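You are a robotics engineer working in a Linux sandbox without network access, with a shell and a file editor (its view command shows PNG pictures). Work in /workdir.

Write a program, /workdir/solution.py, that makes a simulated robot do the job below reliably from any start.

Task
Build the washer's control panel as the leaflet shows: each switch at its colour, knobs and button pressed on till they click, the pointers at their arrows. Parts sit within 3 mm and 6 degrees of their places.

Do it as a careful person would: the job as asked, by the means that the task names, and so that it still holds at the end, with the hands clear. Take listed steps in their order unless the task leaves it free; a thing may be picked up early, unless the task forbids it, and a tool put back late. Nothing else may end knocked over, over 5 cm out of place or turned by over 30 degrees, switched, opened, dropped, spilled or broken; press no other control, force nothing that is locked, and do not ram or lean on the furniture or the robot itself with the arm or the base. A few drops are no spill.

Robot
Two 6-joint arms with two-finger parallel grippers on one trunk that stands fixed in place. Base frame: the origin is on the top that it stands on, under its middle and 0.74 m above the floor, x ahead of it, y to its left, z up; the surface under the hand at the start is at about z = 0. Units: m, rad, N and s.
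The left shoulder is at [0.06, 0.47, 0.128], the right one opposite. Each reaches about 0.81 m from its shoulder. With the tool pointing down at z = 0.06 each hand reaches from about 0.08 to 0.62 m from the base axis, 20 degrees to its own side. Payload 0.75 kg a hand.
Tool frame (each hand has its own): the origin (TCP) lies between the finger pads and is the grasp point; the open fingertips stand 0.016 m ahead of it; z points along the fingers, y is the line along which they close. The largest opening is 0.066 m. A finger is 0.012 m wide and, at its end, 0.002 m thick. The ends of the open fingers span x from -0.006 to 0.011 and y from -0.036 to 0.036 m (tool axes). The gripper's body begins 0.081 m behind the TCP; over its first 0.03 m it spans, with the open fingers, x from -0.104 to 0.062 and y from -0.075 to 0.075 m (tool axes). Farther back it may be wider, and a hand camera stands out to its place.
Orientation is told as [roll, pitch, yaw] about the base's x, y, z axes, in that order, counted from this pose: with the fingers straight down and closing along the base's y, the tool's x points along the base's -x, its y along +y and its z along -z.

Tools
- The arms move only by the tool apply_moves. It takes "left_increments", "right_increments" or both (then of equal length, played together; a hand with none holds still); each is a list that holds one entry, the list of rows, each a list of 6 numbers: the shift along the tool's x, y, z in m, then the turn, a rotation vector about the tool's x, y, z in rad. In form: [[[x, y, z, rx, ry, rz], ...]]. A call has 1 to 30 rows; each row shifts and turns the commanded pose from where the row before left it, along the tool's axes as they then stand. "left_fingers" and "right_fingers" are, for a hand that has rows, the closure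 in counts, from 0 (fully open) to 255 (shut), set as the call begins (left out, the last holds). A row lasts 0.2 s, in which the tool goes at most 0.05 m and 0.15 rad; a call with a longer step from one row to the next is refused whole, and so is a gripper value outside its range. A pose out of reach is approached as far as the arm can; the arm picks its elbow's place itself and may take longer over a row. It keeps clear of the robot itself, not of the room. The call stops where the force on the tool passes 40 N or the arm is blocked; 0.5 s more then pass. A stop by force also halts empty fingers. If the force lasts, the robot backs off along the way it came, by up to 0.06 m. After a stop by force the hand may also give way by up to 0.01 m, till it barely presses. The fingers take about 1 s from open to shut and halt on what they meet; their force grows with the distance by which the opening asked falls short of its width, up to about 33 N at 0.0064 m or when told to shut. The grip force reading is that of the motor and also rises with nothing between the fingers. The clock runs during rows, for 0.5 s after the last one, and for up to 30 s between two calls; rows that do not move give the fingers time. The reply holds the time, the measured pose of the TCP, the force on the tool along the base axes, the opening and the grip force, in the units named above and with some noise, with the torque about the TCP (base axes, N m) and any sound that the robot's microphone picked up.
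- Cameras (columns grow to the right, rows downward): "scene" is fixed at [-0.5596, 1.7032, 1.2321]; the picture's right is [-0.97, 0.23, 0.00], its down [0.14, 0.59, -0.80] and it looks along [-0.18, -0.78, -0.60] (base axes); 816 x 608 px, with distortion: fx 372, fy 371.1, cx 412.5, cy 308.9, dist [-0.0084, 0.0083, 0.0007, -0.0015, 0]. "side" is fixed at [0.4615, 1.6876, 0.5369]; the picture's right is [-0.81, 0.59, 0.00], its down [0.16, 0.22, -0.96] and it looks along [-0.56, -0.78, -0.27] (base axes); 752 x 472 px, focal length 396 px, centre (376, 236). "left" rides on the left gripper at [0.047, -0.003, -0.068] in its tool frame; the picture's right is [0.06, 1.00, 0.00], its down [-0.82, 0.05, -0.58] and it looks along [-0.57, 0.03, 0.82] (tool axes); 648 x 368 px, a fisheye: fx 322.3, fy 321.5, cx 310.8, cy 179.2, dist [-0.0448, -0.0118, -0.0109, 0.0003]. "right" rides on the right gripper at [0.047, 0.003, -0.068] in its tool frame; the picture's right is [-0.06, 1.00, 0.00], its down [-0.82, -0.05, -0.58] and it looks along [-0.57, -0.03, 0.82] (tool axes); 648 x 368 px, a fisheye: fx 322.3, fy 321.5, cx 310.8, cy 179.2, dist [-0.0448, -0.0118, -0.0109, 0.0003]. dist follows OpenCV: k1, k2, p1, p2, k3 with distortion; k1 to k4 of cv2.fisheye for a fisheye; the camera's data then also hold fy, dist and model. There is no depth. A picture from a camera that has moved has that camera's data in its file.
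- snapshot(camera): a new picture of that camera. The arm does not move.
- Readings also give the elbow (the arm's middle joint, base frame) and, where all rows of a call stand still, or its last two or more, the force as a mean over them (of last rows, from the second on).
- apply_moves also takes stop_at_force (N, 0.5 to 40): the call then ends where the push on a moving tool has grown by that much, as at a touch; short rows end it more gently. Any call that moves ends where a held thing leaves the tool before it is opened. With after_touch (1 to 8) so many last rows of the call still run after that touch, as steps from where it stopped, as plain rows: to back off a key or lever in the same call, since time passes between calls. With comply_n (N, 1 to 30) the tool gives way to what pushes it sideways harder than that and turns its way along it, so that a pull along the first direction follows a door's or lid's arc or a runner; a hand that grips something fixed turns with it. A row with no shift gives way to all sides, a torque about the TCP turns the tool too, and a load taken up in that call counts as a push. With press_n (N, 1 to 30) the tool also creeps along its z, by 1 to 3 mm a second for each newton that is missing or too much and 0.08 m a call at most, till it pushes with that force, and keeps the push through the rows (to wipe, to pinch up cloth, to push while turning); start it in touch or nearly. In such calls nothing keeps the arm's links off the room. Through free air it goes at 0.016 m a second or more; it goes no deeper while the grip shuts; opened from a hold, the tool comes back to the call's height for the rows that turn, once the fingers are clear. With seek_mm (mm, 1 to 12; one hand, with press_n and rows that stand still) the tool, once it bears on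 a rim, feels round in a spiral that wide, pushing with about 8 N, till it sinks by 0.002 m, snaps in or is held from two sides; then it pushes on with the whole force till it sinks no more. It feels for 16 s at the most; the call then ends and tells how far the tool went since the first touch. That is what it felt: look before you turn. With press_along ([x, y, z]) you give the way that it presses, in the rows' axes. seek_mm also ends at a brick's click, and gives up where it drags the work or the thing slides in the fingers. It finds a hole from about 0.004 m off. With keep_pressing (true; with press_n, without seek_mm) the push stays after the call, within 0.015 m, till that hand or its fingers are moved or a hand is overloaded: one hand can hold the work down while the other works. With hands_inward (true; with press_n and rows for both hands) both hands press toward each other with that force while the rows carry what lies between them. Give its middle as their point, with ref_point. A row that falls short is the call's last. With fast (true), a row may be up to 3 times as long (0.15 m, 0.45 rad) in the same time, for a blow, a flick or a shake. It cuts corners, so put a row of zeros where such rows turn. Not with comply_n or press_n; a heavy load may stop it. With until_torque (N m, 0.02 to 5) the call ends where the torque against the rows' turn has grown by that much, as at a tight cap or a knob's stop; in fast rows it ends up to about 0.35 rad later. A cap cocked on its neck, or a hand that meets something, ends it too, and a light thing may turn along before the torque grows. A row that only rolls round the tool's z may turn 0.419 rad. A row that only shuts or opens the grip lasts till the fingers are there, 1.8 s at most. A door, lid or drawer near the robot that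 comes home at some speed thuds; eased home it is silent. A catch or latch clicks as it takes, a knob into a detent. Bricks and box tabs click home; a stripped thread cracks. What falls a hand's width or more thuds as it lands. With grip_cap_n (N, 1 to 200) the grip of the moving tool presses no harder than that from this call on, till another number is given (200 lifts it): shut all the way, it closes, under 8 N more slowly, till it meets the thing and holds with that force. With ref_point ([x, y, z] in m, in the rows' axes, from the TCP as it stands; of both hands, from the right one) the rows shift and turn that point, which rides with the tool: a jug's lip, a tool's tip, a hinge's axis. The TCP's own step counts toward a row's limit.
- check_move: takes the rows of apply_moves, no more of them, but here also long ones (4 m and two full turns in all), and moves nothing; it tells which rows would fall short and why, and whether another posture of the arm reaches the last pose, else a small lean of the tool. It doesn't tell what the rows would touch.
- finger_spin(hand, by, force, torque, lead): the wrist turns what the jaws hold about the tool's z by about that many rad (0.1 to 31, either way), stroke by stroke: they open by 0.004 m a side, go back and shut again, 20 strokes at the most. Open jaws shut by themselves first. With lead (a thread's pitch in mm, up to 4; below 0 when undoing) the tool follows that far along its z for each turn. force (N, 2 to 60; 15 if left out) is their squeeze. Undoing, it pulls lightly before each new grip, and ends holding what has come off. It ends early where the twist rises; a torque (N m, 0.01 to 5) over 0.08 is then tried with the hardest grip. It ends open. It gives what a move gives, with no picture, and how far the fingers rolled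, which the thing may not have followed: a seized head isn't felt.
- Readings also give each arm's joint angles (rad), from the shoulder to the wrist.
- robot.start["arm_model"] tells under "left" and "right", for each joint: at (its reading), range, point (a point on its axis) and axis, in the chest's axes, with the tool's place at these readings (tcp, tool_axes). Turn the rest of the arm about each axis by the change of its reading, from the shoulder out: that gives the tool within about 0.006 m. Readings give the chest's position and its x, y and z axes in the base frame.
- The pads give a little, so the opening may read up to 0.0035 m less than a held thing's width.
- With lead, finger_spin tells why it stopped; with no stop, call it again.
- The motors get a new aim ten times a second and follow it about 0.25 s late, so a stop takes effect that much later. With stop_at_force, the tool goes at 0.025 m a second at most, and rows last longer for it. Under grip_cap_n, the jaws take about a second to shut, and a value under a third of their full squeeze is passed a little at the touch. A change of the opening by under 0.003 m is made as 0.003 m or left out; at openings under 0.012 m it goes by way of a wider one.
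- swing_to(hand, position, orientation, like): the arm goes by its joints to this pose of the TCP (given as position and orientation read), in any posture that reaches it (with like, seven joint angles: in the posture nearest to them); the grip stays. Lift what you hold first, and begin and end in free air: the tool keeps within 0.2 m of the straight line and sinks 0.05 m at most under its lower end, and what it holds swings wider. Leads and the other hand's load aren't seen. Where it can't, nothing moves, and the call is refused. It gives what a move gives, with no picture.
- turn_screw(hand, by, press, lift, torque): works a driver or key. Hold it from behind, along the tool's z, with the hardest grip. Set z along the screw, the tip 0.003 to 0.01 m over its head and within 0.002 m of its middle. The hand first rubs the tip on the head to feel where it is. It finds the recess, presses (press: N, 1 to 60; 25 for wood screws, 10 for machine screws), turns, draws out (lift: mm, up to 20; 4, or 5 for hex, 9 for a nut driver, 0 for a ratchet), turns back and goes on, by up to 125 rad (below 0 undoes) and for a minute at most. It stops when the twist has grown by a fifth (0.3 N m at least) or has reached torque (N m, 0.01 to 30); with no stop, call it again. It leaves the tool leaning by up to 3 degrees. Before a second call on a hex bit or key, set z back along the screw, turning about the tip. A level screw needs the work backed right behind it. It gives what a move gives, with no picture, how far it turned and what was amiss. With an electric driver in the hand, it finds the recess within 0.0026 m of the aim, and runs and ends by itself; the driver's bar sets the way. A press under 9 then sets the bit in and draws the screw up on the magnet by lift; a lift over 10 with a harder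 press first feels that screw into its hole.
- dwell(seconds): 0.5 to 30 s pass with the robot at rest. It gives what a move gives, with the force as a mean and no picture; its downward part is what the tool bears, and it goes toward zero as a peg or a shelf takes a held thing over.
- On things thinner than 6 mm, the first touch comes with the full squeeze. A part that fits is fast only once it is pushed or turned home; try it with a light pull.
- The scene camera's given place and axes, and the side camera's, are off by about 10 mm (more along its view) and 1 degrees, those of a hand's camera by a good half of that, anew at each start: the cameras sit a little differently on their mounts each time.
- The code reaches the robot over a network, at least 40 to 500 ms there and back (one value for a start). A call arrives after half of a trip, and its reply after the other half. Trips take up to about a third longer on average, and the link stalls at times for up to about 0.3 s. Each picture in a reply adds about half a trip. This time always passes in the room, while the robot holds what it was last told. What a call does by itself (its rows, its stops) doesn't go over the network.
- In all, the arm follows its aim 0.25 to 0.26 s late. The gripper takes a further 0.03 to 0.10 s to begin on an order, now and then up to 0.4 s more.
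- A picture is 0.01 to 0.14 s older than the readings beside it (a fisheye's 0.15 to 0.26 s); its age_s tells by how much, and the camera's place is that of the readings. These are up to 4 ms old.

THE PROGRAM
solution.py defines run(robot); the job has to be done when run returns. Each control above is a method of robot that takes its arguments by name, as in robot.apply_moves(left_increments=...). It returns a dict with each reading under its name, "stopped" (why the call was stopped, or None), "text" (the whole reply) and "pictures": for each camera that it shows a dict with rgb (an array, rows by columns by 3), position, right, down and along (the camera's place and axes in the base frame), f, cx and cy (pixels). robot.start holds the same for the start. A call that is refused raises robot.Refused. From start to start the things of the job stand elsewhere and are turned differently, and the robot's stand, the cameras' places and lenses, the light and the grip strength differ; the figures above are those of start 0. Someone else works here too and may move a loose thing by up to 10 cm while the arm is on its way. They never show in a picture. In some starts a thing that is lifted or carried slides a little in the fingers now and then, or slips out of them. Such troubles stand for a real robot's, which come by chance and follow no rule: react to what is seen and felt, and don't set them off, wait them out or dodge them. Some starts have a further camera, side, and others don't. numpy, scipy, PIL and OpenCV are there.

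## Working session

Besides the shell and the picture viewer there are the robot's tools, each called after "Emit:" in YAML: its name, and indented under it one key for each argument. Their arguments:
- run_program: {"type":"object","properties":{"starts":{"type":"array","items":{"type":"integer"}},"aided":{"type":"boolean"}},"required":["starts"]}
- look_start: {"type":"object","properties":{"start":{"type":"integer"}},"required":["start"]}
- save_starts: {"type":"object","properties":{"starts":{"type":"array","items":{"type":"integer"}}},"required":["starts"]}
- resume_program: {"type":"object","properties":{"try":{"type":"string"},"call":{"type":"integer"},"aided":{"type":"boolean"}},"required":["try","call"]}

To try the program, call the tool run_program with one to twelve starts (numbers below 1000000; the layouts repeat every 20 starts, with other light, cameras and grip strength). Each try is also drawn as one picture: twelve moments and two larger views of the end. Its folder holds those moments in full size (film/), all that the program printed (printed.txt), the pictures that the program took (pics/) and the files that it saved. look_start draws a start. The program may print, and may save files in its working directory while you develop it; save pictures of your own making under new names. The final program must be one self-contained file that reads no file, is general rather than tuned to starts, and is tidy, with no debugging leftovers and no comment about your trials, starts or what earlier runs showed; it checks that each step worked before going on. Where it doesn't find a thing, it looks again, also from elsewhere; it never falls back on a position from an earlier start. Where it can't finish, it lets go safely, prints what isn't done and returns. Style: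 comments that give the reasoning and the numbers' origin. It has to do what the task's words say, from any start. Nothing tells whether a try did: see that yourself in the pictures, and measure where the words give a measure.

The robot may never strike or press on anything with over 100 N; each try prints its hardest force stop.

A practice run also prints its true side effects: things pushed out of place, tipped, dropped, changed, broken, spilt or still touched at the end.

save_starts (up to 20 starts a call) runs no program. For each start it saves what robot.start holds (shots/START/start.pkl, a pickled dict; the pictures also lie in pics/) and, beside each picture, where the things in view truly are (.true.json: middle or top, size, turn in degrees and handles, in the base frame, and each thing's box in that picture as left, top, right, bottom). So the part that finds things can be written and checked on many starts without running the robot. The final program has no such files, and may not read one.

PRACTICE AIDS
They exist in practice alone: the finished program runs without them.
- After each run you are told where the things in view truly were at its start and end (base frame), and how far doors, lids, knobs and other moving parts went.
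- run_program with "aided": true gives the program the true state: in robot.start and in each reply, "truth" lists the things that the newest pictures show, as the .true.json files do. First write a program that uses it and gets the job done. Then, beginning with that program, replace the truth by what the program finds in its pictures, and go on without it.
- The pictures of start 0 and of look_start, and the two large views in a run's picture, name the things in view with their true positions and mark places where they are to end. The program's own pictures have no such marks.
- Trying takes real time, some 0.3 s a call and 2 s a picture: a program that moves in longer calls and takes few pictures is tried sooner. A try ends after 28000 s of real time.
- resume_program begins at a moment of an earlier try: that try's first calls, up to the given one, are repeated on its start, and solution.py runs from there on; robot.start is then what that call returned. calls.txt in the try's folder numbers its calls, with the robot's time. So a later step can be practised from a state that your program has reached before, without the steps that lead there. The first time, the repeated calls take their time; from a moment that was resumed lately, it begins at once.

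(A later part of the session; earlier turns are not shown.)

Emit:
run_program:
  starts: [101,104,107,108,113,115]
  aided: true

```text
start 101: the program ran to its end; ended at 1559 s after 869 calls; force stops 0; side effects: none; picture: runs/007_start101/film.png
truly, at the start (base frame, m): panel chassis middle [0.349, 0.04, 0.021], turned 167.0 degrees; blue switch middle [0.427, 0.397, 0.026], turned -83.0 degrees; red switch middle [0.337, 0.374, 0.026], turned -57.0 degrees; black switch middle [0.404, 0.323, 0.026], turned -58.0 degrees; yellow switch middle [0.282, 0.369, 0.026], turned -77.0 degrees; green switch middle [0.283, 0.227, 0.026], turned 89.0 degrees; printed fascia middle [0.448, -0.365, 0.024], turned -149.0 degrees; small knob middle [0.291, -0.094, 0.01], turned 116.0 degrees; small knob middle [0.331, -0.158, 0.014], turned 85.0 degrees; large knob middle [0.376, -0.09, 0.01], turned -136.0 degrees; small knob middle [0.435, -0.176, 0.014], turned 6.0 degrees; start button middle [0.494, -0.22, 0.012], turned -90.0 degrees; beige knob tray middle [0.382, -0.265, 0.007], turned -90.0 degrees; beige switch tray middle [0.361, 0.337, 0.006], turned -91.0 degrees; panel leaflet middle [0.642, 0.04, 0.133], turned -90.0 degrees
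truly, at the end (base frame, m): panel chassis middle [0.35, 0.04, 0.021], turned 167.0 degrees; blue switch middle [0.454, 0.042, 0.035], turned 156.0 degrees; red switch middle [0.409, 0.063, 0.034], turned 164.0 degrees; black switch middle [0.36, 0.091, 0.028], turned 154.0 degrees; yellow switch middle [0.287, 0.05, 0.029], turned 167.0 degrees; green switch middle [0.244, 0.06, 0.029], turned 167.0 degrees; printed fascia middle [0.37, 0.097, 0.039], turned 153.0 degrees; small knob middle [0.413, 0.078, 0.048], turned 165.0 degrees; small knob middle [0.458, 0.054, 0.051], turned 159.0 degrees; large knob middle [0.364, 0.104, 0.044], turned 155.0 degrees; small knob middle [0.435, -0.176, 0.014], turned 6.0 degrees; start button middle [0.494, -0.22, 0.012], turned -90.0 degrees; beige switch tray middle [0.361, 0.337, 0.006], turned -91.0 degrees; beige knob tray middle [0.382, -0.265, 0.007], turned -90.0 degrees
Fitting the large knob: it doesn't sit in its place
Fitting the large knob: it doesn't go in
Fitting the large knob: it doesn't go in
Fitting the large knob: the large knob is nowhere to be seen
Stopped: the large knob couldn't be fitted
Not fitted: large knob, small knob, button

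start 104: the program ran to its end; ended at 1089 s after 620 calls; force stops 0; side effects: none; picture: runs/007_start104/film.png
truly, at the start (base frame, m): panel chassis middle [0.258, 0.15, 0.021], turned 12.0 degrees; blue switch middle [0.397, 0.456, 0.026], turned -82.0 degrees; red switch middle [0.327, 0.394, 0.026], turned -100.0 degrees; black switch middle [0.407, 0.361, 0.026], turned 115.0 degrees; yellow switch middle [0.271, 0.417, 0.026], turned -81.0 degrees; green switch middle [0.224, 0.309, 0.026], turned -38.0 degrees; printed fascia middle [0.332, -0.281, 0.025], turned 0.0 degrees; small knob middle [0.22, -0.17, 0.014], turned -65.0 degrees; small knob middle [0.276, -0.14, 0.014], turned -130.0 degrees; large knob middle [0.345, -0.199, 0.014], turned -72.0 degrees; small knob middle [0.367, -0.037, 0.01], turned 170.0 degrees; start button middle [0.444, -0.17, 0.012], turned -90.0 degrees; beige knob tray middle [0.332, -0.215, 0.007], turned -90.0 degrees; panel leaflet middle [0.592, 0.09, 0.133], turned -90.0 degrees; beige switch tray middle [0.332, 0.395, 0.006], turned -90.0 degrees
truly, at the end (base frame, m): panel chassis middle [0.214, 0.026, 0.021], turned 42.0 degrees; blue switch middle [0.137, -0.037, 0.029], turned 42.0 degrees; red switch middle [0.176, -0.002, 0.029], turned 42.0 degrees; black switch middle [0.217, 0.036, 0.029], turned 42.0 degrees; yellow switch middle [0.257, 0.072, 0.029], turned 42.0 degrees; green switch middle [0.291, 0.103, 0.029], turned 42.0 degrees; printed fascia middle [0.215, 0.026, 0.045], turned 43.0 degrees; small knob middle [0.141, -0.041, 0.048], turned 44.0 degrees; small knob middle [0.179, -0.006, 0.048], turned 42.0 degrees; large knob middle [0.22, 0.032, 0.048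], turned 43.0 degrees; small knob middle [0.261, 0.069, 0.048], turned 43.0 degrees; start button middle [0.294, 0.099, 0.046], turned -48.0 degrees; beige switch tray middle [0.332, 0.395, 0.006], turned -90.0 degrees; beige knob tray middle [0.332, -0.215, 0.007], turned -90.0 degrees; panel leaflet middle [0.592, 0.09, 0.133], turned -90.0 degrees
The panel is built.

start 107: the program ran to its end; ended at 1235 s after 723 calls; force stops 0; side effects: none; picture: runs/007_start107/film.png
truly, at the start (base frame, m): panel chassis middle [0.303, -0.028, 0.021], turned 180.0 degrees; blue switch middle [0.433, 0.424, 0.026], turned -82.0 degrees; red switch middle [0.339, 0.343, 0.026], turned 121.0 degrees; black switch middle [0.433, 0.304, 0.026], turned -86.0 degrees; yellow switch middle [0.288, 0.395, 0.026], turned -76.0 degrees; green switch middle [0.282, 0.197, 0.022], turned 33.0 degrees; printed fascia middle [0.328, -0.41, 0.021], turned 22.0 degrees; small knob middle [0.271, -0.207, 0.014], turned 47.0 degrees; small knob middle [0.326, -0.19, 0.014], turned -130.0 degrees; large knob middle [0.385, -0.26, 0.014], turned 29.0 degrees; small knob middle [0.451, -0.185, 0.014], turned -18.0 degrees; start button middle [0.494, -0.22, 0.012], turned -90.0 degrees; beige knob tray middle [0.382, -0.265, 0.007], turned -90.0 degrees; panel leaflet middle [0.642, 0.04, 0.133], turned -90.0 degrees; beige switch tray middle [0.368, 0.364, 0.006], turned -90.0 degrees
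truly, at the end (base frame, m): panel chassis middle [0.265, 0.004, 0.021], turned -167.0 degrees; blue switch middle [0.364, 0.021, 0.029], turned -167.0 degrees; red switch middle [0.313, 0.01, 0.029], turned -167.0 degrees; black switch middle [0.258, -0.003, 0.029], turned -167.0 degrees; yellow switch middle [0.205, -0.015, 0.029], turned -167.0 degrees; green switch middle [0.161, -0.025, 0.029], turned -167.0 degrees; printed fascia middle [0.265, 0.004, 0.045], turned -167.0 degrees; small knob middle [0.204, -0.01, 0.048], turned -168.0 degrees; small knob middle [0.363, 0.026, 0.048], turned -166.0 degrees; large knob middle [0.257, 0.002, 0.048], turned -165.0 degrees; small knob middle [0.312, 0.015, 0.048], turned -167.0 degrees; start button middle [0.159, -0.02, 0.046], turned 102.0 degrees; beige switch tray middle [0.368, 0.364, 0.006], turned -90.0 degrees; beige knob tray middle [0.382, -0.265, 0.007], turned -90.0 degrees
The panel is built.

start 108: the program ran to its end; ended at 1162 s after 703 calls; force stops 0; side effects: none; picture: runs/007_start108/film.png
truly, at the start (base frame, m): panel chassis middle [0.281, 0.073, 0.021], turned -147.0 degrees; blue switch middle [0.397, 0.456, 0.026], turned -82.0 degrees; red switch middle [0.327, 0.394, 0.026], turned -100.0 degrees; black switch middle [0.361, 0.306, 0.026], turned -119.0 degrees; yellow switch middle [0.258, 0.408, 0.026], turned 91.0 degrees; green switch middle [0.233, 0.229, 0.022], turned 145.0 degrees; printed fascia middle [0.376, -0.331, 0.025], turned -13.0 degrees; small knob middle [0.22, -0.17, 0.014], turned -65.0 degrees; small knob middle [0.276, -0.14, 0.014], turned -130.0 degrees; large knob middle [0.332, -0.17, 0.014], turned -75.0 degrees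; small knob middle [0.397, -0.185, 0.014], turned -110.0 degrees; start button middle [0.444, -0.17, 0.012], turned -90.0 degrees; beige knob tray middle [0.332, -0.215, 0.007], turned -90.0 degrees; panel leaflet middle [0.596, 0.097, 0.133], turned -91.0 degrees; beige switch tray middle [0.332, 0.395, 0.006], turned -90.0 degrees
truly, at the end (base frame, m): panel chassis middle [0.294, -0.017, 0.021], turned 174.0 degrees; blue switch middle [0.393, -0.032, 0.029], turned 174.0 degrees; red switch middle [0.341, -0.027, 0.029], turned 174.0 degrees; black switch middle [0.286, -0.02, 0.029], turned 174.0 degrees; yellow switch middle [0.231, -0.015, 0.029], turned 174.0 degrees; green switch middle [0.186, -0.01, 0.029], turned 174.0 degrees; printed fascia middle [0.294, -0.016, 0.045], turned 174.0 degrees; small knob middle [0.231, -0.01, 0.048], turned 174.0 degrees; small knob middle [0.393, -0.027, 0.048], turned 174.0 degrees; large knob middle [0.286, -0.015, 0.049], turned 176.0 degrees; small knob middle [0.341, -0.022, 0.048], turned 174.0 degrees; start button middle [0.187, -0.005, 0.046], turned 79.0 degrees; beige switch tray middle [0.332, 0.395, 0.006], turned -90.0 degrees; beige knob tray middle [0.332, -0.215, 0.007], turned -90.0 degrees; panel leaflet middle [0.596, 0.097, 0.133], turned -91.0 degrees
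Fitting the black switch: it doesn't sit in its place
Fitting the black switch: it doesn't sit in its place
The panel is built.

start 113: the program ran to its end; ended at 1403 s after 797 calls; force stops 0; side effects: none; picture: runs/007_start113/film.png
truly, at the start (base frame, m): panel chassis middle [0.36, 0.106, 0.021], turned -24.0 degrees; blue switch middle [0.436, 0.455, 0.026], turned -79.0 degrees; red switch middle [0.391, 0.37, 0.026], turned -12.0 degrees; black switch middle [0.456, 0.304, 0.026], turned -115.0 degrees; yellow switch middle [0.277, 0.346, 0.026], turned -149.0 degrees; green switch middle [0.274, 0.283, 0.026], turned 93.0 degrees; printed fascia middle [0.382, -0.281, 0.025], turned 0.0 degrees; small knob middle [0.303, -0.206, 0.014], turned -52.0 degrees; small knob middle [0.327, -0.109, 0.014], turned 111.0 degrees; large knob middle [0.385, -0.197, 0.014], turned -119.0 degrees; small knob middle [0.45, -0.054, 0.01], turned -110.0 degrees; start button middle [0.494, -0.17, 0.012], turned -90.0 degrees; beige knob tray middle [0.382, -0.215, 0.007], turned -90.0 degrees; panel leaflet middle [0.648, 0.093, 0.133], turned -90.0 degrees; beige switch tray middle [0.374, 0.391, 0.006], turned -87.0 degrees
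truly, at the end (base frame, m): panel chassis middle [0.25, 0.005, 0.021], turned 11.0 degrees; blue switch middle [0.151, -0.01, 0.029], turned 11.0 degrees; red switch middle [0.202, 0.0, 0.029], turned 11.0 degrees; black switch middle [0.257, 0.011, 0.029], turned 11.0 degrees; yellow switch middle [0.311, 0.022, 0.029], turned 11.0 degrees; green switch middle [0.355, 0.031, 0.029], turned 11.0 degrees; printed fascia middle [0.251, 0.004, 0.045], turned 11.0 degrees; small knob middle [0.152, -0.015, 0.048], turned 11.0 degrees; small knob middle [0.21, -0.027, 0.052], turned -4.0 degrees; large knob middle [0.385, -0.197, 0.014], turned -119.0 degrees; small knob middle [0.45, -0.054, 0.01], turned -110.0 degrees; start button middle [0.494, -0.17, 0.012], turned -90.0 degrees; beige switch tray middle [0.374, 0.391, 0.006], turned -87.0 degrees; beige knob tray middle [0.382, -0.215, 0.007], turned -90.0 degrees; panel leaflet middle [0.648, 0.093, 0.133], turned -90.0 degrees
Fitting the small knob: it doesn't go in
Fitting the small knob: the small knob is nowhere to be seen
Fitting the small knob: the small knob is nowhere to be seen
Fitting the small knob: the small knob is nowhere to be seen
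Stopped: the small knob couldn't be fitted
Not fitted: small knob, large knob, small knob, button

start 115: the program ran to its end; ended at 1446 s after 710 calls; force stops 0; side effects: none; picture: runs/007_start115/film.png
truly, at the start (base frame, m): panel chassis middle [0.372, 0.159, 0.021], turned 19.0 degrees; blue switch middle [0.447, 0.456, 0.026], turned -82.0 degrees; red switch middle [0.385, 0.395, 0.026], turned 40.0 degrees; black switch middle [0.468, 0.3, 0.026], turned -74.0 degrees; yellow switch middle [0.305, 0.444, 0.026], turned 106.0 degrees; green switch middle [0.284, 0.376, 0.026], turned -64.0 degrees; printed fascia middle [0.42, -0.335, 0.025], turned -180.0 degrees; small knob middle [0.278, -0.213, 0.014], turned -53.0 degrees; small knob middle [0.424, -0.048, 0.01], turned 11.0 degrees; large knob middle [0.427, -0.192, 0.014], turned 61.0 degrees; small knob middle [0.46, -0.11, 0.014], turned -137.0 degrees; start button middle [0.494, -0.17, 0.012], turned -90.0 degrees; beige knob tray middle [0.382, -0.215, 0.007], turned -90.0 degrees; beige switch tray middle [0.382, 0.395, 0.006], turned -90.0 degrees; panel leaflet middle [0.642, 0.09, 0.133], turned -90.0 degrees
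truly, at the end (base frame, m): panel chassis middle [0.249, 0.002, 0.021], turned 35.0 degrees; blue switch middle [0.164, -0.052, 0.029], turned 35.0 degrees; red switch middle [0.207, -0.022, 0.029], turned 35.0 degrees; black switch middle [0.253, 0.01, 0.029], turned 35.0 degrees; yellow switch middle [0.298, 0.042, 0.029], turned 35.0 degrees; green switch middle [0.335, 0.067, 0.029], turned 35.0 degrees; printed fascia middle [0.249, 0.0, 0.049], turned 34.0 degrees; small knob middle [0.278, -0.213, 0.014], turned -53.0 degrees; small knob middle [0.424, -0.048, 0.01], turned 11.0 degrees; large knob middle [0.427, -0.192, 0.014], turned 61.0 degrees; small knob middle [0.46, -0.11, 0.014], turned -137.0 degrees; start button middle [0.494, -0.17, 0.012], turned -90.0 degrees; beige switch tray middle [0.382, 0.395, 0.006], turned -90.0 degrees; beige knob tray middle [0.382, -0.215, 0.007], turned -90.0 degrees; panel leaflet middle [0.642, 0.09, 0.133], turned -90.0 degrees
Fitting the fascia: it doesn't go in
Fitting the fascia: the chassis is nowhere to be seen
Fitting the fascia: the chassis is nowhere to be seen
Fitting the fascia: the chassis is nowhere to be seen
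Stopped: the fascia couldn't be fitted
Not fitted: fascia, small knob, small knob, large knob, small knob, button
```

```bash
cd /workdir; ls; ls runs; wc -l src/*.py; cat src/80_job.py
```

```text
build.py
c1.pkl
c2.py
dev.py
exp
fa1.py
fake.py
geo.py
lay.py
ld.py
lib.py
mont.py
old
pics
plot.py
runs
shots
sim.py
solution.py
src
start0
t1.py
t2.py
t3.py
v
002_start0
003_start0
003_start4
003_start9
004_start1
004_start16
004_start3
004_start6
005_start16
005_start36
005_start56
006_start16
006_start36
007_start101
007_start104
007_start107
007_start108
007_start113
007_start115
   78 src/10_geometry.py
  134 src/20_shapes.py
  124 src/25_parts.py
  159 src/40_edges.py
  100 src/45_views.py
  151 src/47_things.py
  203 src/50_arm.py
  151 src/60_hand.py
  112 src/70_plan.py
  424 src/80_job.py
 1636 total
# ---------------------------------------------------------------------------
# The job
# ---------------------------------------------------------------------------

# What the leaflet puts on each switch's shaft.
ON_SHAFTS = {"blue": "small knob", "red": "small knob", "black": "large knob", "yellow": "small knob", "green": "button"}
# The fingers open this much wider than the part that they take or let go of.
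PLAY = 12 * MM
# Views of the chassis: heading (from the shoulder's), elevation, distance. Varied views calibrate best.
STUDY_VIEWS = [(0, 58, 0.25), (-55, 60, 0.2), (55, 60, 0.2), (-120, 55, 0.19), (120, 55, 0.19), (0, 75, 0.22),
               (0, 45, 0.22), (-35, 50, 0.3), (35, 50, 0.3), (0, 42, 0.33)]


def fixtures():
    """Points on the mast, on the arms' feet and on the leaflet, which leans back from x = 0.49 at the nearest."""
    ring = np.c_[spin(X, np.arange(12) * 30 * DEG), np.zeros(12)]
    mast = [0.035 * ring + Z * z for z in np.arange(0, 0.5, 0.02)]
    feet = [0.06 * ring + [0.06, y, z] for y in (-0.47, 0.47) for z in np.arange(0, 0.2, 0.02)]
    leaflet = [[0.49 + 0.5 * z, y, z] for y in np.arange(-0.22, 0.33, 0.03) for z in np.arange(0.05, 0.28, 0.02)]
    return np.concatenate([*mast, *feet, leaflet])


def survey_poses(hand):
    """From these the camera sees its half of the bench, in three strips between the fingers."""
    return [viewpoint([x, y * hand.sign, 0], 0, 75 * DEG, 0.3) for x, y in [(0.3, 0.42), (0.3, 0.25), (0.26, 0.08)]]


def good(fit, least=GOOD_MATCH):
    return fit is not None and fit.worth > least


class Job:
    def __init__(self, robot):
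        self.left, self.right = self.hands = [Hand(robot, side) for side in ("left", "right")]
        self.calibration = Calibration(self.hands)
        self.chassis, self.fascia = Chassis(), Fascia()
        self.switches = [Switch(colour) for colour in SLOTS]
        self.caps = [Cap(kind, colour) for colour, kind in ON_SHAFTS.items()]
        self.parts = [self.chassis, *self.switches, self.fascia, *self.caps]
        self.fixtures, self.rims = fixtures(), np.zeros((0, 3))

    def do(self):
        self.survey()
        self.bring_chassis(self.left, self.switches)
        for switch in self.switches:
            self.install(self.left, switch)
        self.bring_chassis(self.right, [self.fascia, *self.caps])
        for part in [self.fascia, *self.caps]:
            self.install(self.right, part)

    # -- What is where ------------------------------------------------------

    def use(self, hand):
        for other in self.hands:
            if other is not hand:
                other.park()

    def others(self, part):
        """The other things that stand on the bench; what is fitted to the chassis counts as one with it."""
        return [other for other in self.parts if other is not part and other.pose is not None
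                and (other is self.chassis or not other.fitted)]

    def obstacles(self, but=None):
        return np.concatenate([self.fixtures, self.rims] + [carry(part.pose, part.shape.points[::2]) for part in self.parts
                                                            if part is not but and part.pose is not None])

    def set_chassis(self, pose):
        for part in self.parts:
            if part.fitted:
                part.pose = pose @ part.seat

    def survey(self):
        """Looks over the whole bench, calibrates both hands on the chassis, and finds trays and parts."""
        views = {}
        for hand in self.hands:
            self.use(hand)
            if not any(hand.travel(pose) and hand.tune_camera() for pose in survey_poses(hand)):
                raise Trouble(f"the {hand.side} camera doesn't show its fingers")
            views[hand] = [hand.look() for pose in survey_poses(hand) if hand.travel(pose)]
            for view in views[hand]:
                self.sight_chassis(view, BENCH)
            if self.chassis.pose is None:
                self.search(hand, self.chassis)
            self.study(hand, 6)
        for hand in self.hands:
            for view in views[hand]:
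                view.place()
            sides = np.sort(np.array([0.15, 0.5]) * hand.sign)
            self.rims = np.concatenate([self.rims, tray_rim(views[hand], np.array([[0.22, 0.48], sides]).T)])
        # Large things come first, so that no part of them is taken for a small one.
        for part in [self.fascia, *self.switches, *sorted(self.caps, key=lambda cap: cap.name)]:
            hand = self.left if part in self.switches else self.right
            fit = best_of(fit for view in views[hand] for fit in part.spot(view, BENCH, self.others(part)))
            part.pose = fit.place if good(fit, 0.4) else None
            note_part("surveyed", part, fit)  # dev

    def sight_chassis(self, view, area):
        """Tells whether a view shows the chassis. If so, it adds to the calibration."""
        view.place()
        fits = self.chassis.spot(view, area, [])
        if self.chassis.pose is not None:
            fits.append(self.chassis.fit_loose(view, self.chassis.pose, []))
        fit = best_of(fits)
        note("sight", view.hand.side, fit and fit.match, fit and fit.size)  # dev
        # A sighting needs about a third of the chassis in view.
        if not good(fit, 0.55) or fit.size < 70:
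            return False
        self.set_chassis(self.calibration.add(fit))
        note_part("sighted", self.chassis, None)  # dev
        return True

    def study(self, hand, count):
        """Takes so many sightings of the chassis, from different sides."""
        self.use(hand)
        hand.open_to(OPENING)
        taken = 0
        for turn, elevation, distance in STUDY_VIEWS:
            middle = self.chassis.pose[:3, 3]
            heading = np.arctan2(*(middle - hand.chain.shoulder)[1::-1]) + turn * DEG
            pose = viewpoint(middle, heading, elevation * DEG, distance)
            if hand.reaches(pose) and clearance(hand_shape(OPENING), pose, self.obstacles()) > 0.02 and hand.travel(pose):
                taken += self.sight_chassis(hand.look(), area_around(self.chassis.pose, 0.15))
            if taken == count:
                return
        if not taken:
            self.search(hand, self.chassis)

    def search(self, hand, part):
        """Looks for a thing from above its last place, then all over the bench."""
        self.use(hand)
        hand.open_to(OPENING)
        targets = [] if part.pose is None else [part.pose[:3, 3] * [1, 1, 0]]
        targets += [np.array([x, y * hand.sign, 0]) for x in (0.36, 0.2) for y in (0.4, 0.25, 0.1, -0.05)]
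        for turn in (0, 70, -70):
            for target in targets:
                heading = np.arctan2(*(target - hand.chain.shoulder)[1::-1]) + turn * DEG
                poses = [viewpoint(target, heading, elevation * DEG, 0.24) for elevation in (75, 60, 45)]
                pose = next((pose for pose in poses if hand.reaches(pose)
                             and clearance(hand_shape(OPENING), pose, self.obstacles(part)) > 0.02), None)
                if pose is None or not hand.travel(pose):
                    continue
                view = hand.look()
                if part is self.chassis:
                    if self.sight_chassis(view, BENCH):
                        return
                    continue
                fit = best_of(part.spot(view, BENCH, self.others(part)))
                note_part("searched", part, fit)  # dev
                if good(fit):
                    part.pose = fit.place
                    return
        raise Trouble(f"the {part.name} is nowhere to be seen")

    # -- Sliding the chassis ------------------------------------------------

    def bring_chassis(self, worker, parts):
        """Slides the chassis, if need be, till the worker reaches the seats of these parts."""
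        for slides in range(8):
            place = np.r_[self.chassis.pose[:2, 3], yaw_of(self.chassis.pose)]
            if shortfalls(worker, place[None], parts, TILTS.max()).max() < 0:
                if slides:
                    self.study(worker, 3)
                return
            loose = [carry(part.pose, part.shape.points[::12]) for part in self.others(self.chassis)]
            points = np.concatenate([self.fixtures[:12], self.rims[::3], *loose])[:, :2]
            miss, plan = plan_slides(place, worker, parts, self.hands, points[np.abs(points[:, 1]) < 0.35])
            note("plan", miss, [(hand.side, hitch * 1e3, shift * 1e3) for hand, hitch, shift in plan])  # dev
            if not plan:
                break
            try:
                self.slide(*plan[0])
            except Trouble as trouble:
                print("Sliding the chassis:", trouble)
                self.let_go(plan[0][0])
            self.study(plan[0][0], 1)
        raise Trouble(f"the chassis can't be brought within the {worker.side} hand's reach")

    def slide(self, hand, hitch, shift):
        def path():
            count = round(np.linalg.norm(shift) / STRIDE)
            start = np.r_[self.chassis.pose[:2, 3], yaw_of(self.chassis.pose)][None]
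            places = accumulate(range(count), lambda rows, _: slid(rows, hitch, shift / count), initial=start)
            return [upright([*rows[0, :2], 0], rows[0, 2]) for rows in places]

        self.use(hand)
        width = self.chassis.width + PLAY
        grasps = [grasp_at(hitch / MM, turn * DEG, tilt) for turn in (90, -90) for tilt in TILTS]
        grasp = self.choose_grasp(hand, grasps, path()[::-3] + path()[:1], width, self.chassis)
        hand.open_to(OPENING)
        hand.travel(aloft(self.chassis.pose @ grasp))
        before = self.chassis.pose
        self.check_panel(hand.look())
        if np.abs(carry(before, ENDS) - carry(self.chassis.pose, ENDS)).max() > 0.01:
            raise Trouble("it has been moved")
        self.take_hold(hand, self.chassis, grasp)
        poses = [pose @ grasp for pose in path()]
        for pose in poses[::-2][-2::-1]:
            if not hand.move(pose, 8 * MM, free=False):
                raise Trouble("it is stuck")
            note("  sliding", tw(twist_between(pose, hand.tool)), hand.force, hand.width * 1e3)  # dev
        # The soft arm trails its command under the load, so the command has to go beyond the end.
        beyond = np.zeros(3)
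        for _ in range(3):
            short = (poses[-1] - hand.tool)[:3, 3] * [1, 1, 0]
            if np.linalg.norm(short) > 4 * MM:
                beyond += 0.8 * short
                hand.move(frame(beyond) @ poses[-1], 8 * MM, free=False)
                note("  beyond", tw(twist_between(poses[-1], hand.tool)), hand.force, hand.width * 1e3)  # dev
        self.set_chassis(path()[-1])
        self.calibration.moved(self.chassis.pose)
        self.let_go(hand)

    # -- Taking and letting go ----------------------------------------------

    def choose_grasp(self, hand, grasps, poses, width, part):
        """The grasp that suits best at all these poses of a part: least stretch and lean, and most room."""
        obstacles, shape = self.obstacles(part), hand_shape(width)
        if part is self.chassis:
            obstacles = np.concatenate([self.fixtures, self.rims])
        ranked = []
        for grasp in grasps:
            tools = np.array(poses) @ grasp
            stretch = hand.stretch(tools).max()
            # Leaning the camera down gives a flatter, poorer view than leaning it up.
            tilt = np.arcsin(grasp[2, 0]) / TILTS.max()
            ranked.append(((max(stretch - EASY_STRETCH, 0) / 0.03) ** 2 + tilt ** 2 * (1 if tilt > 0 else 1.7), grasp))
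        best = (np.inf, None)
        for cost, grasp in sorted(ranked, key=lambda pair: pair[0]):
            if cost >= best[0]:
                break
            tools = [pose @ grasp for pose in poses]
            ends = tools[0], tools[-1]
            if not (all(hand.reaches(tool, WORK_STRETCH + 0.02) for tool in tools)
                    and all(hand.reaches(aloft(tool), MOST_STRETCH + 0.008) for tool in ends)):
                continue
            rolls = [hand.joints_for(tool)[5] for tool in tools]
            if part is self.chassis and np.abs(np.diff(rolls)).max() > 2:
                continue
            gap = min(clearance(shape, tool, obstacles) for tool in tools)
            cost += (max(7 * MM - gap, 0) / (3 * MM)) ** 2 + 0.1 * np.ptp(rolls) + 0.05 * np.abs(rolls).max()
            if cost < best[0]:
                best = (cost, grasp)
                detail = (np.arcsin(grasp[2, 0]) / DEG, gap * 1e3, np.array(rolls)[[0, -1]], hand.stretch(np.array(ends)) * 1e3)  # dev
        if best[1] is None:
            raise Trouble(f"the {hand.side} hand can't get at the {part.name}")
        note("grasp", part.name, "cost", best[0], "tilt/gap/rolls/stretch", *detail)  # dev
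        return best[1]

    def take_hold(self, hand, part, grasp):
        """Goes down from above a part and shuts the fingers on it."""
        target = part.pose @ grasp
        hand.open_to(part.width + PLAY)
        hand.move(raised(target, 0.025), 0.015)
        for height in (15 * MM, 7 * MM, 2.5 * MM, 0):
            pose = raised(target, height)
            hand.ease(pose, carry(pose, PAD), free=height > 5 * MM)
            if hand.tool[2, 3] > pose[2, 3] + 4 * MM:
                raise Trouble("the fingers came down on something")
        note("  at grasp", tw(twist_between(target, hand.tool)))  # dev
        hand.open_to(0)
        note("  closed", hand.width * 1e3, tw(twist_between(target, hand.tool)))  # dev
        self.check_hold(hand, part)

    def check_hold(self, hand, part):
        # The pads give by up to 3.5 mm.
        if not -3.5 * MM < hand.width - part.width < 2 * MM:
            raise Trouble(f"the {part.name} isn't in the fingers")

    def let_go(self, hand):
        """Opens a little, without a jerk from the strained joints, and lifts the hand clear."""
        hand.relax()
        hand.open_to(min(hand.width + PLAY - 2 * MM, OPENING))
        hand.move(raised(hand.tool, 0.02), 6 * MM, free=False)
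        hand.move(aloft(hand.tool), 0.02)
        hand.open_to(OPENING)

    def pick(self, hand, part):
        """Takes a loose part so that it can be brought to its seat. Gives its pose in the tool frame."""
        if part.pose is None:
            self.search(hand, part)
        for _ in range(5):
            grasp = self.choose_grasp(hand, part.grasps, [part.pose, self.chassis.pose @ part.seat], part.width + PLAY, part)
            hand.open_to(OPENING)
            hand.travel(raised(part.pose @ grasp, 0.05))
            view, others = hand.look(), self.others(part)
            fit = best_of([part.fit_loose(view, part.pose, others), *part.spot(view, area_around(part.pose, 0.03), others)])
            note_part("hover", part, fit)  # dev
            if not good(fit):
                self.search(hand, part)
                continue
            change, part.pose = twist_between(part.pose, fit.place), fit.place
            # Otherwise the grasp was chosen for another pose, and the view was a poor one.
            if np.linalg.norm(change[:3]) < 0.01 and np.linalg.norm(change[3:]) < 15 * DEG:
                self.take_hold(hand, part, grasp)
                return inverse(grasp)
        raise Trouble(f"the {part.name} couldn't be made out")

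    # -- Fitting --------------------------------------------------------------

    def check_panel(self, view, held=()):
        """Brings the panel's pose up to date from a close view of its topmost plate."""
        plate = self.fascia if self.fascia.fitted else self.chassis
        starts = [frame(shift * MM) @ plate.pose for shift in (0 * Z, 3 * X, -3 * X, 3 * Y, -3 * Y)]
        fit = best_of(view.fit(plate.shape, plate.pose, [3, 3, 0.7], [0.2, 0.2, 1], 3, held, start) for start in starts)
        note_part("panel", plate, fit)  # dev
        if good(fit, 0.45):
            self.set_chassis(fit.place @ inverse(plate.seat))
        return good(fit, 0.45)

    def install(self, hand, part):
        self.use(hand)
        for _ in range(4):
            try:
                if part is self.fascia:
                    self.preview(hand)
                self.insert(hand, part, self.pick(hand, part))
                self.let_go(hand)
                self.confirm(hand, part)
                return
            except Trouble as trouble:
                print(f"Fitting the {part.name}:", trouble)
                note("TROUBLE", part.name, trouble)  # dev
                self.let_go(hand)
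        raise Trouble(f"the {part.name} couldn't be fitted")

    def preview(self, hand):
        """A held fascia hides the chassis. So the hand looks first, from where it is going to be."""
        if self.fascia.pose is None:
            self.search(hand, self.fascia)
        seat = self.chassis.pose @ self.fascia.seat
        grasp = self.choose_grasp(hand, self.fascia.grasps, [self.fascia.pose, seat], self.fascia.width + PLAY, self.fascia)
        hand.open_to(OPENING)
        hand.travel(raised(seat @ grasp, 0.03))
        if not self.check_panel(hand.look()):
            self.study(hand, 2)

    def insert(self, hand, part, grip):
        """Brings a held part to its seat. If it lands on the rim, it is lifted, seen anew and aimed a little aside."""
        hover = 0.03 if part is self.fascia else part.rim + 0.014
        hand.travel(raised(self.chassis.pose @ part.seat, hover) @ inverse(grip), roomy=part is self.fascia)
        for aside in [0 * X, 0 * X, X, -X, Y, -Y]:
            self.check_hold(hand, part)
            view = hand.look()
            fit = part.fit_held(view, hand.tool @ grip)
            note_part("held", part, fit, tw(twist_between(hand.tool @ grip, fit.place)))  # dev
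            if good(fit, 0.3):
                part.pose, grip = fit.place, inverse(hand.tool) @ fit.place
            if part is not self.fascia:
                self.check_panel(view, [part])
            seat = self.chassis.pose @ part.seat
            if self.lower(hand, part, grip, seat @ frame(0.9 * MM * aside)):
                return
            hand.relax()
            hand.move(raised(hand.tool, hover - ((hand.tool @ grip) - seat)[2, 3]), 6 * MM, free=False)
        raise Trouble("it doesn't go in")

    def lower(self, hand, part, grip, seat):
        """Lowers a held part in small steps, as far as it goes. Tells whether it is home."""
        def offset():
            return twist_between(seat, hand.tool @ grip)

        def step(level, free):
            pose = raised(seat, level)
            if not hand.ease(pose @ inverse(grip), pose[:3, 3], free):
                self.check_hold(hand, part)
            note("  z", level * 1e3, tw(offset()), hand.force, hand.width * 1e3, hand.heard)  # dev

        level = max(offset()[2] - 3 * MM, part.rim + 8 * MM)
        hand.move(raised(seat, level) @ inverse(grip), 6 * MM)
        # Each step down is also a chance to aim better. They get shorter till the aim is good.
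        for _ in range(12):
            above = level - part.rim
            if above < 4 * MM and np.hypot(*offset()[:2]) < 0.35 * MM and abs(offset()[5]) < 0.3 * DEG:
                break
            level -= np.clip((above - 2 * MM) / 2.5, 0.3 * MM, 3 * MM)
            step(level, True)
        hand.heard = ""
        # The arm pushes with about 2 N for each millimetre that it stays behind.
        while offset()[2] - level < 2.5 * MM and level > -7 * MM:
            level -= 2 * MM
            step(level, False)
        if offset()[2] > (4 * MM if isinstance(part, Cap) else 2.2 * MM):
            return False
        if isinstance(part, Cap):
            self.press(hand)
        return True

    def press(self, hand):
        """Pushes on, 3 N at a time, till the click. Tells whether it came."""
        start = hand.tool[2, 3]
        # A knob clicks at about 15 N, within 1.5 mm. If the hand sinks farther, the fingers are sliding down it.
        for _ in range(16):
            if "snap" in hand.heard or hand.force[2] > 30 or hand.tool[2, 3] < start - 4 * MM or not hand.bear(1.5 * MM):
                break
            note("  press", (hand.tool[2, 3] - start) * 1e3, hand.force, hand.width * 1e3, hand.heard)  # dev
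        return "snap" in hand.heard

    def confirm(self, hand, part):
        """Checks by eye that a part sits in its place, and counts it to the panel."""
        view = hand.look()
        seat = self.chassis.pose @ part.seat
        fit = part.fit_held(view, seat)
        part.pose, offset = fit.place, twist_between(seat, fit.place)
        note_part("CONFIRM", part, fit, tw(offset), hand.heard)  # dev
        if not good(fit, 0.35) or np.linalg.norm(offset[:3]) > 3 * MM or np.linalg.norm(offset[3:]) > 5 * DEG:
            raise Trouble("it doesn't sit in its place")
        part.fitted = True
        for plate in (self.chassis, self.fascia):
            if plate is not part:
                plate.shape.mount(part.shape, (part.seat - plate.seat)[:3, 3])


def run(robot):
    robot = Recorder(robot)  # dev
    job = Job(robot)
    try:
        job.do()
    except Trouble as trouble:
        print("Stopped:", trouble)
    for hand in job.hands:
        hand.park()
    missing = [part.name for part in job.parts if not part.fitted]
    print("Not fitted: " + ", ".join(missing) if missing else "The panel is built.")
    robot.save()  # dev
```

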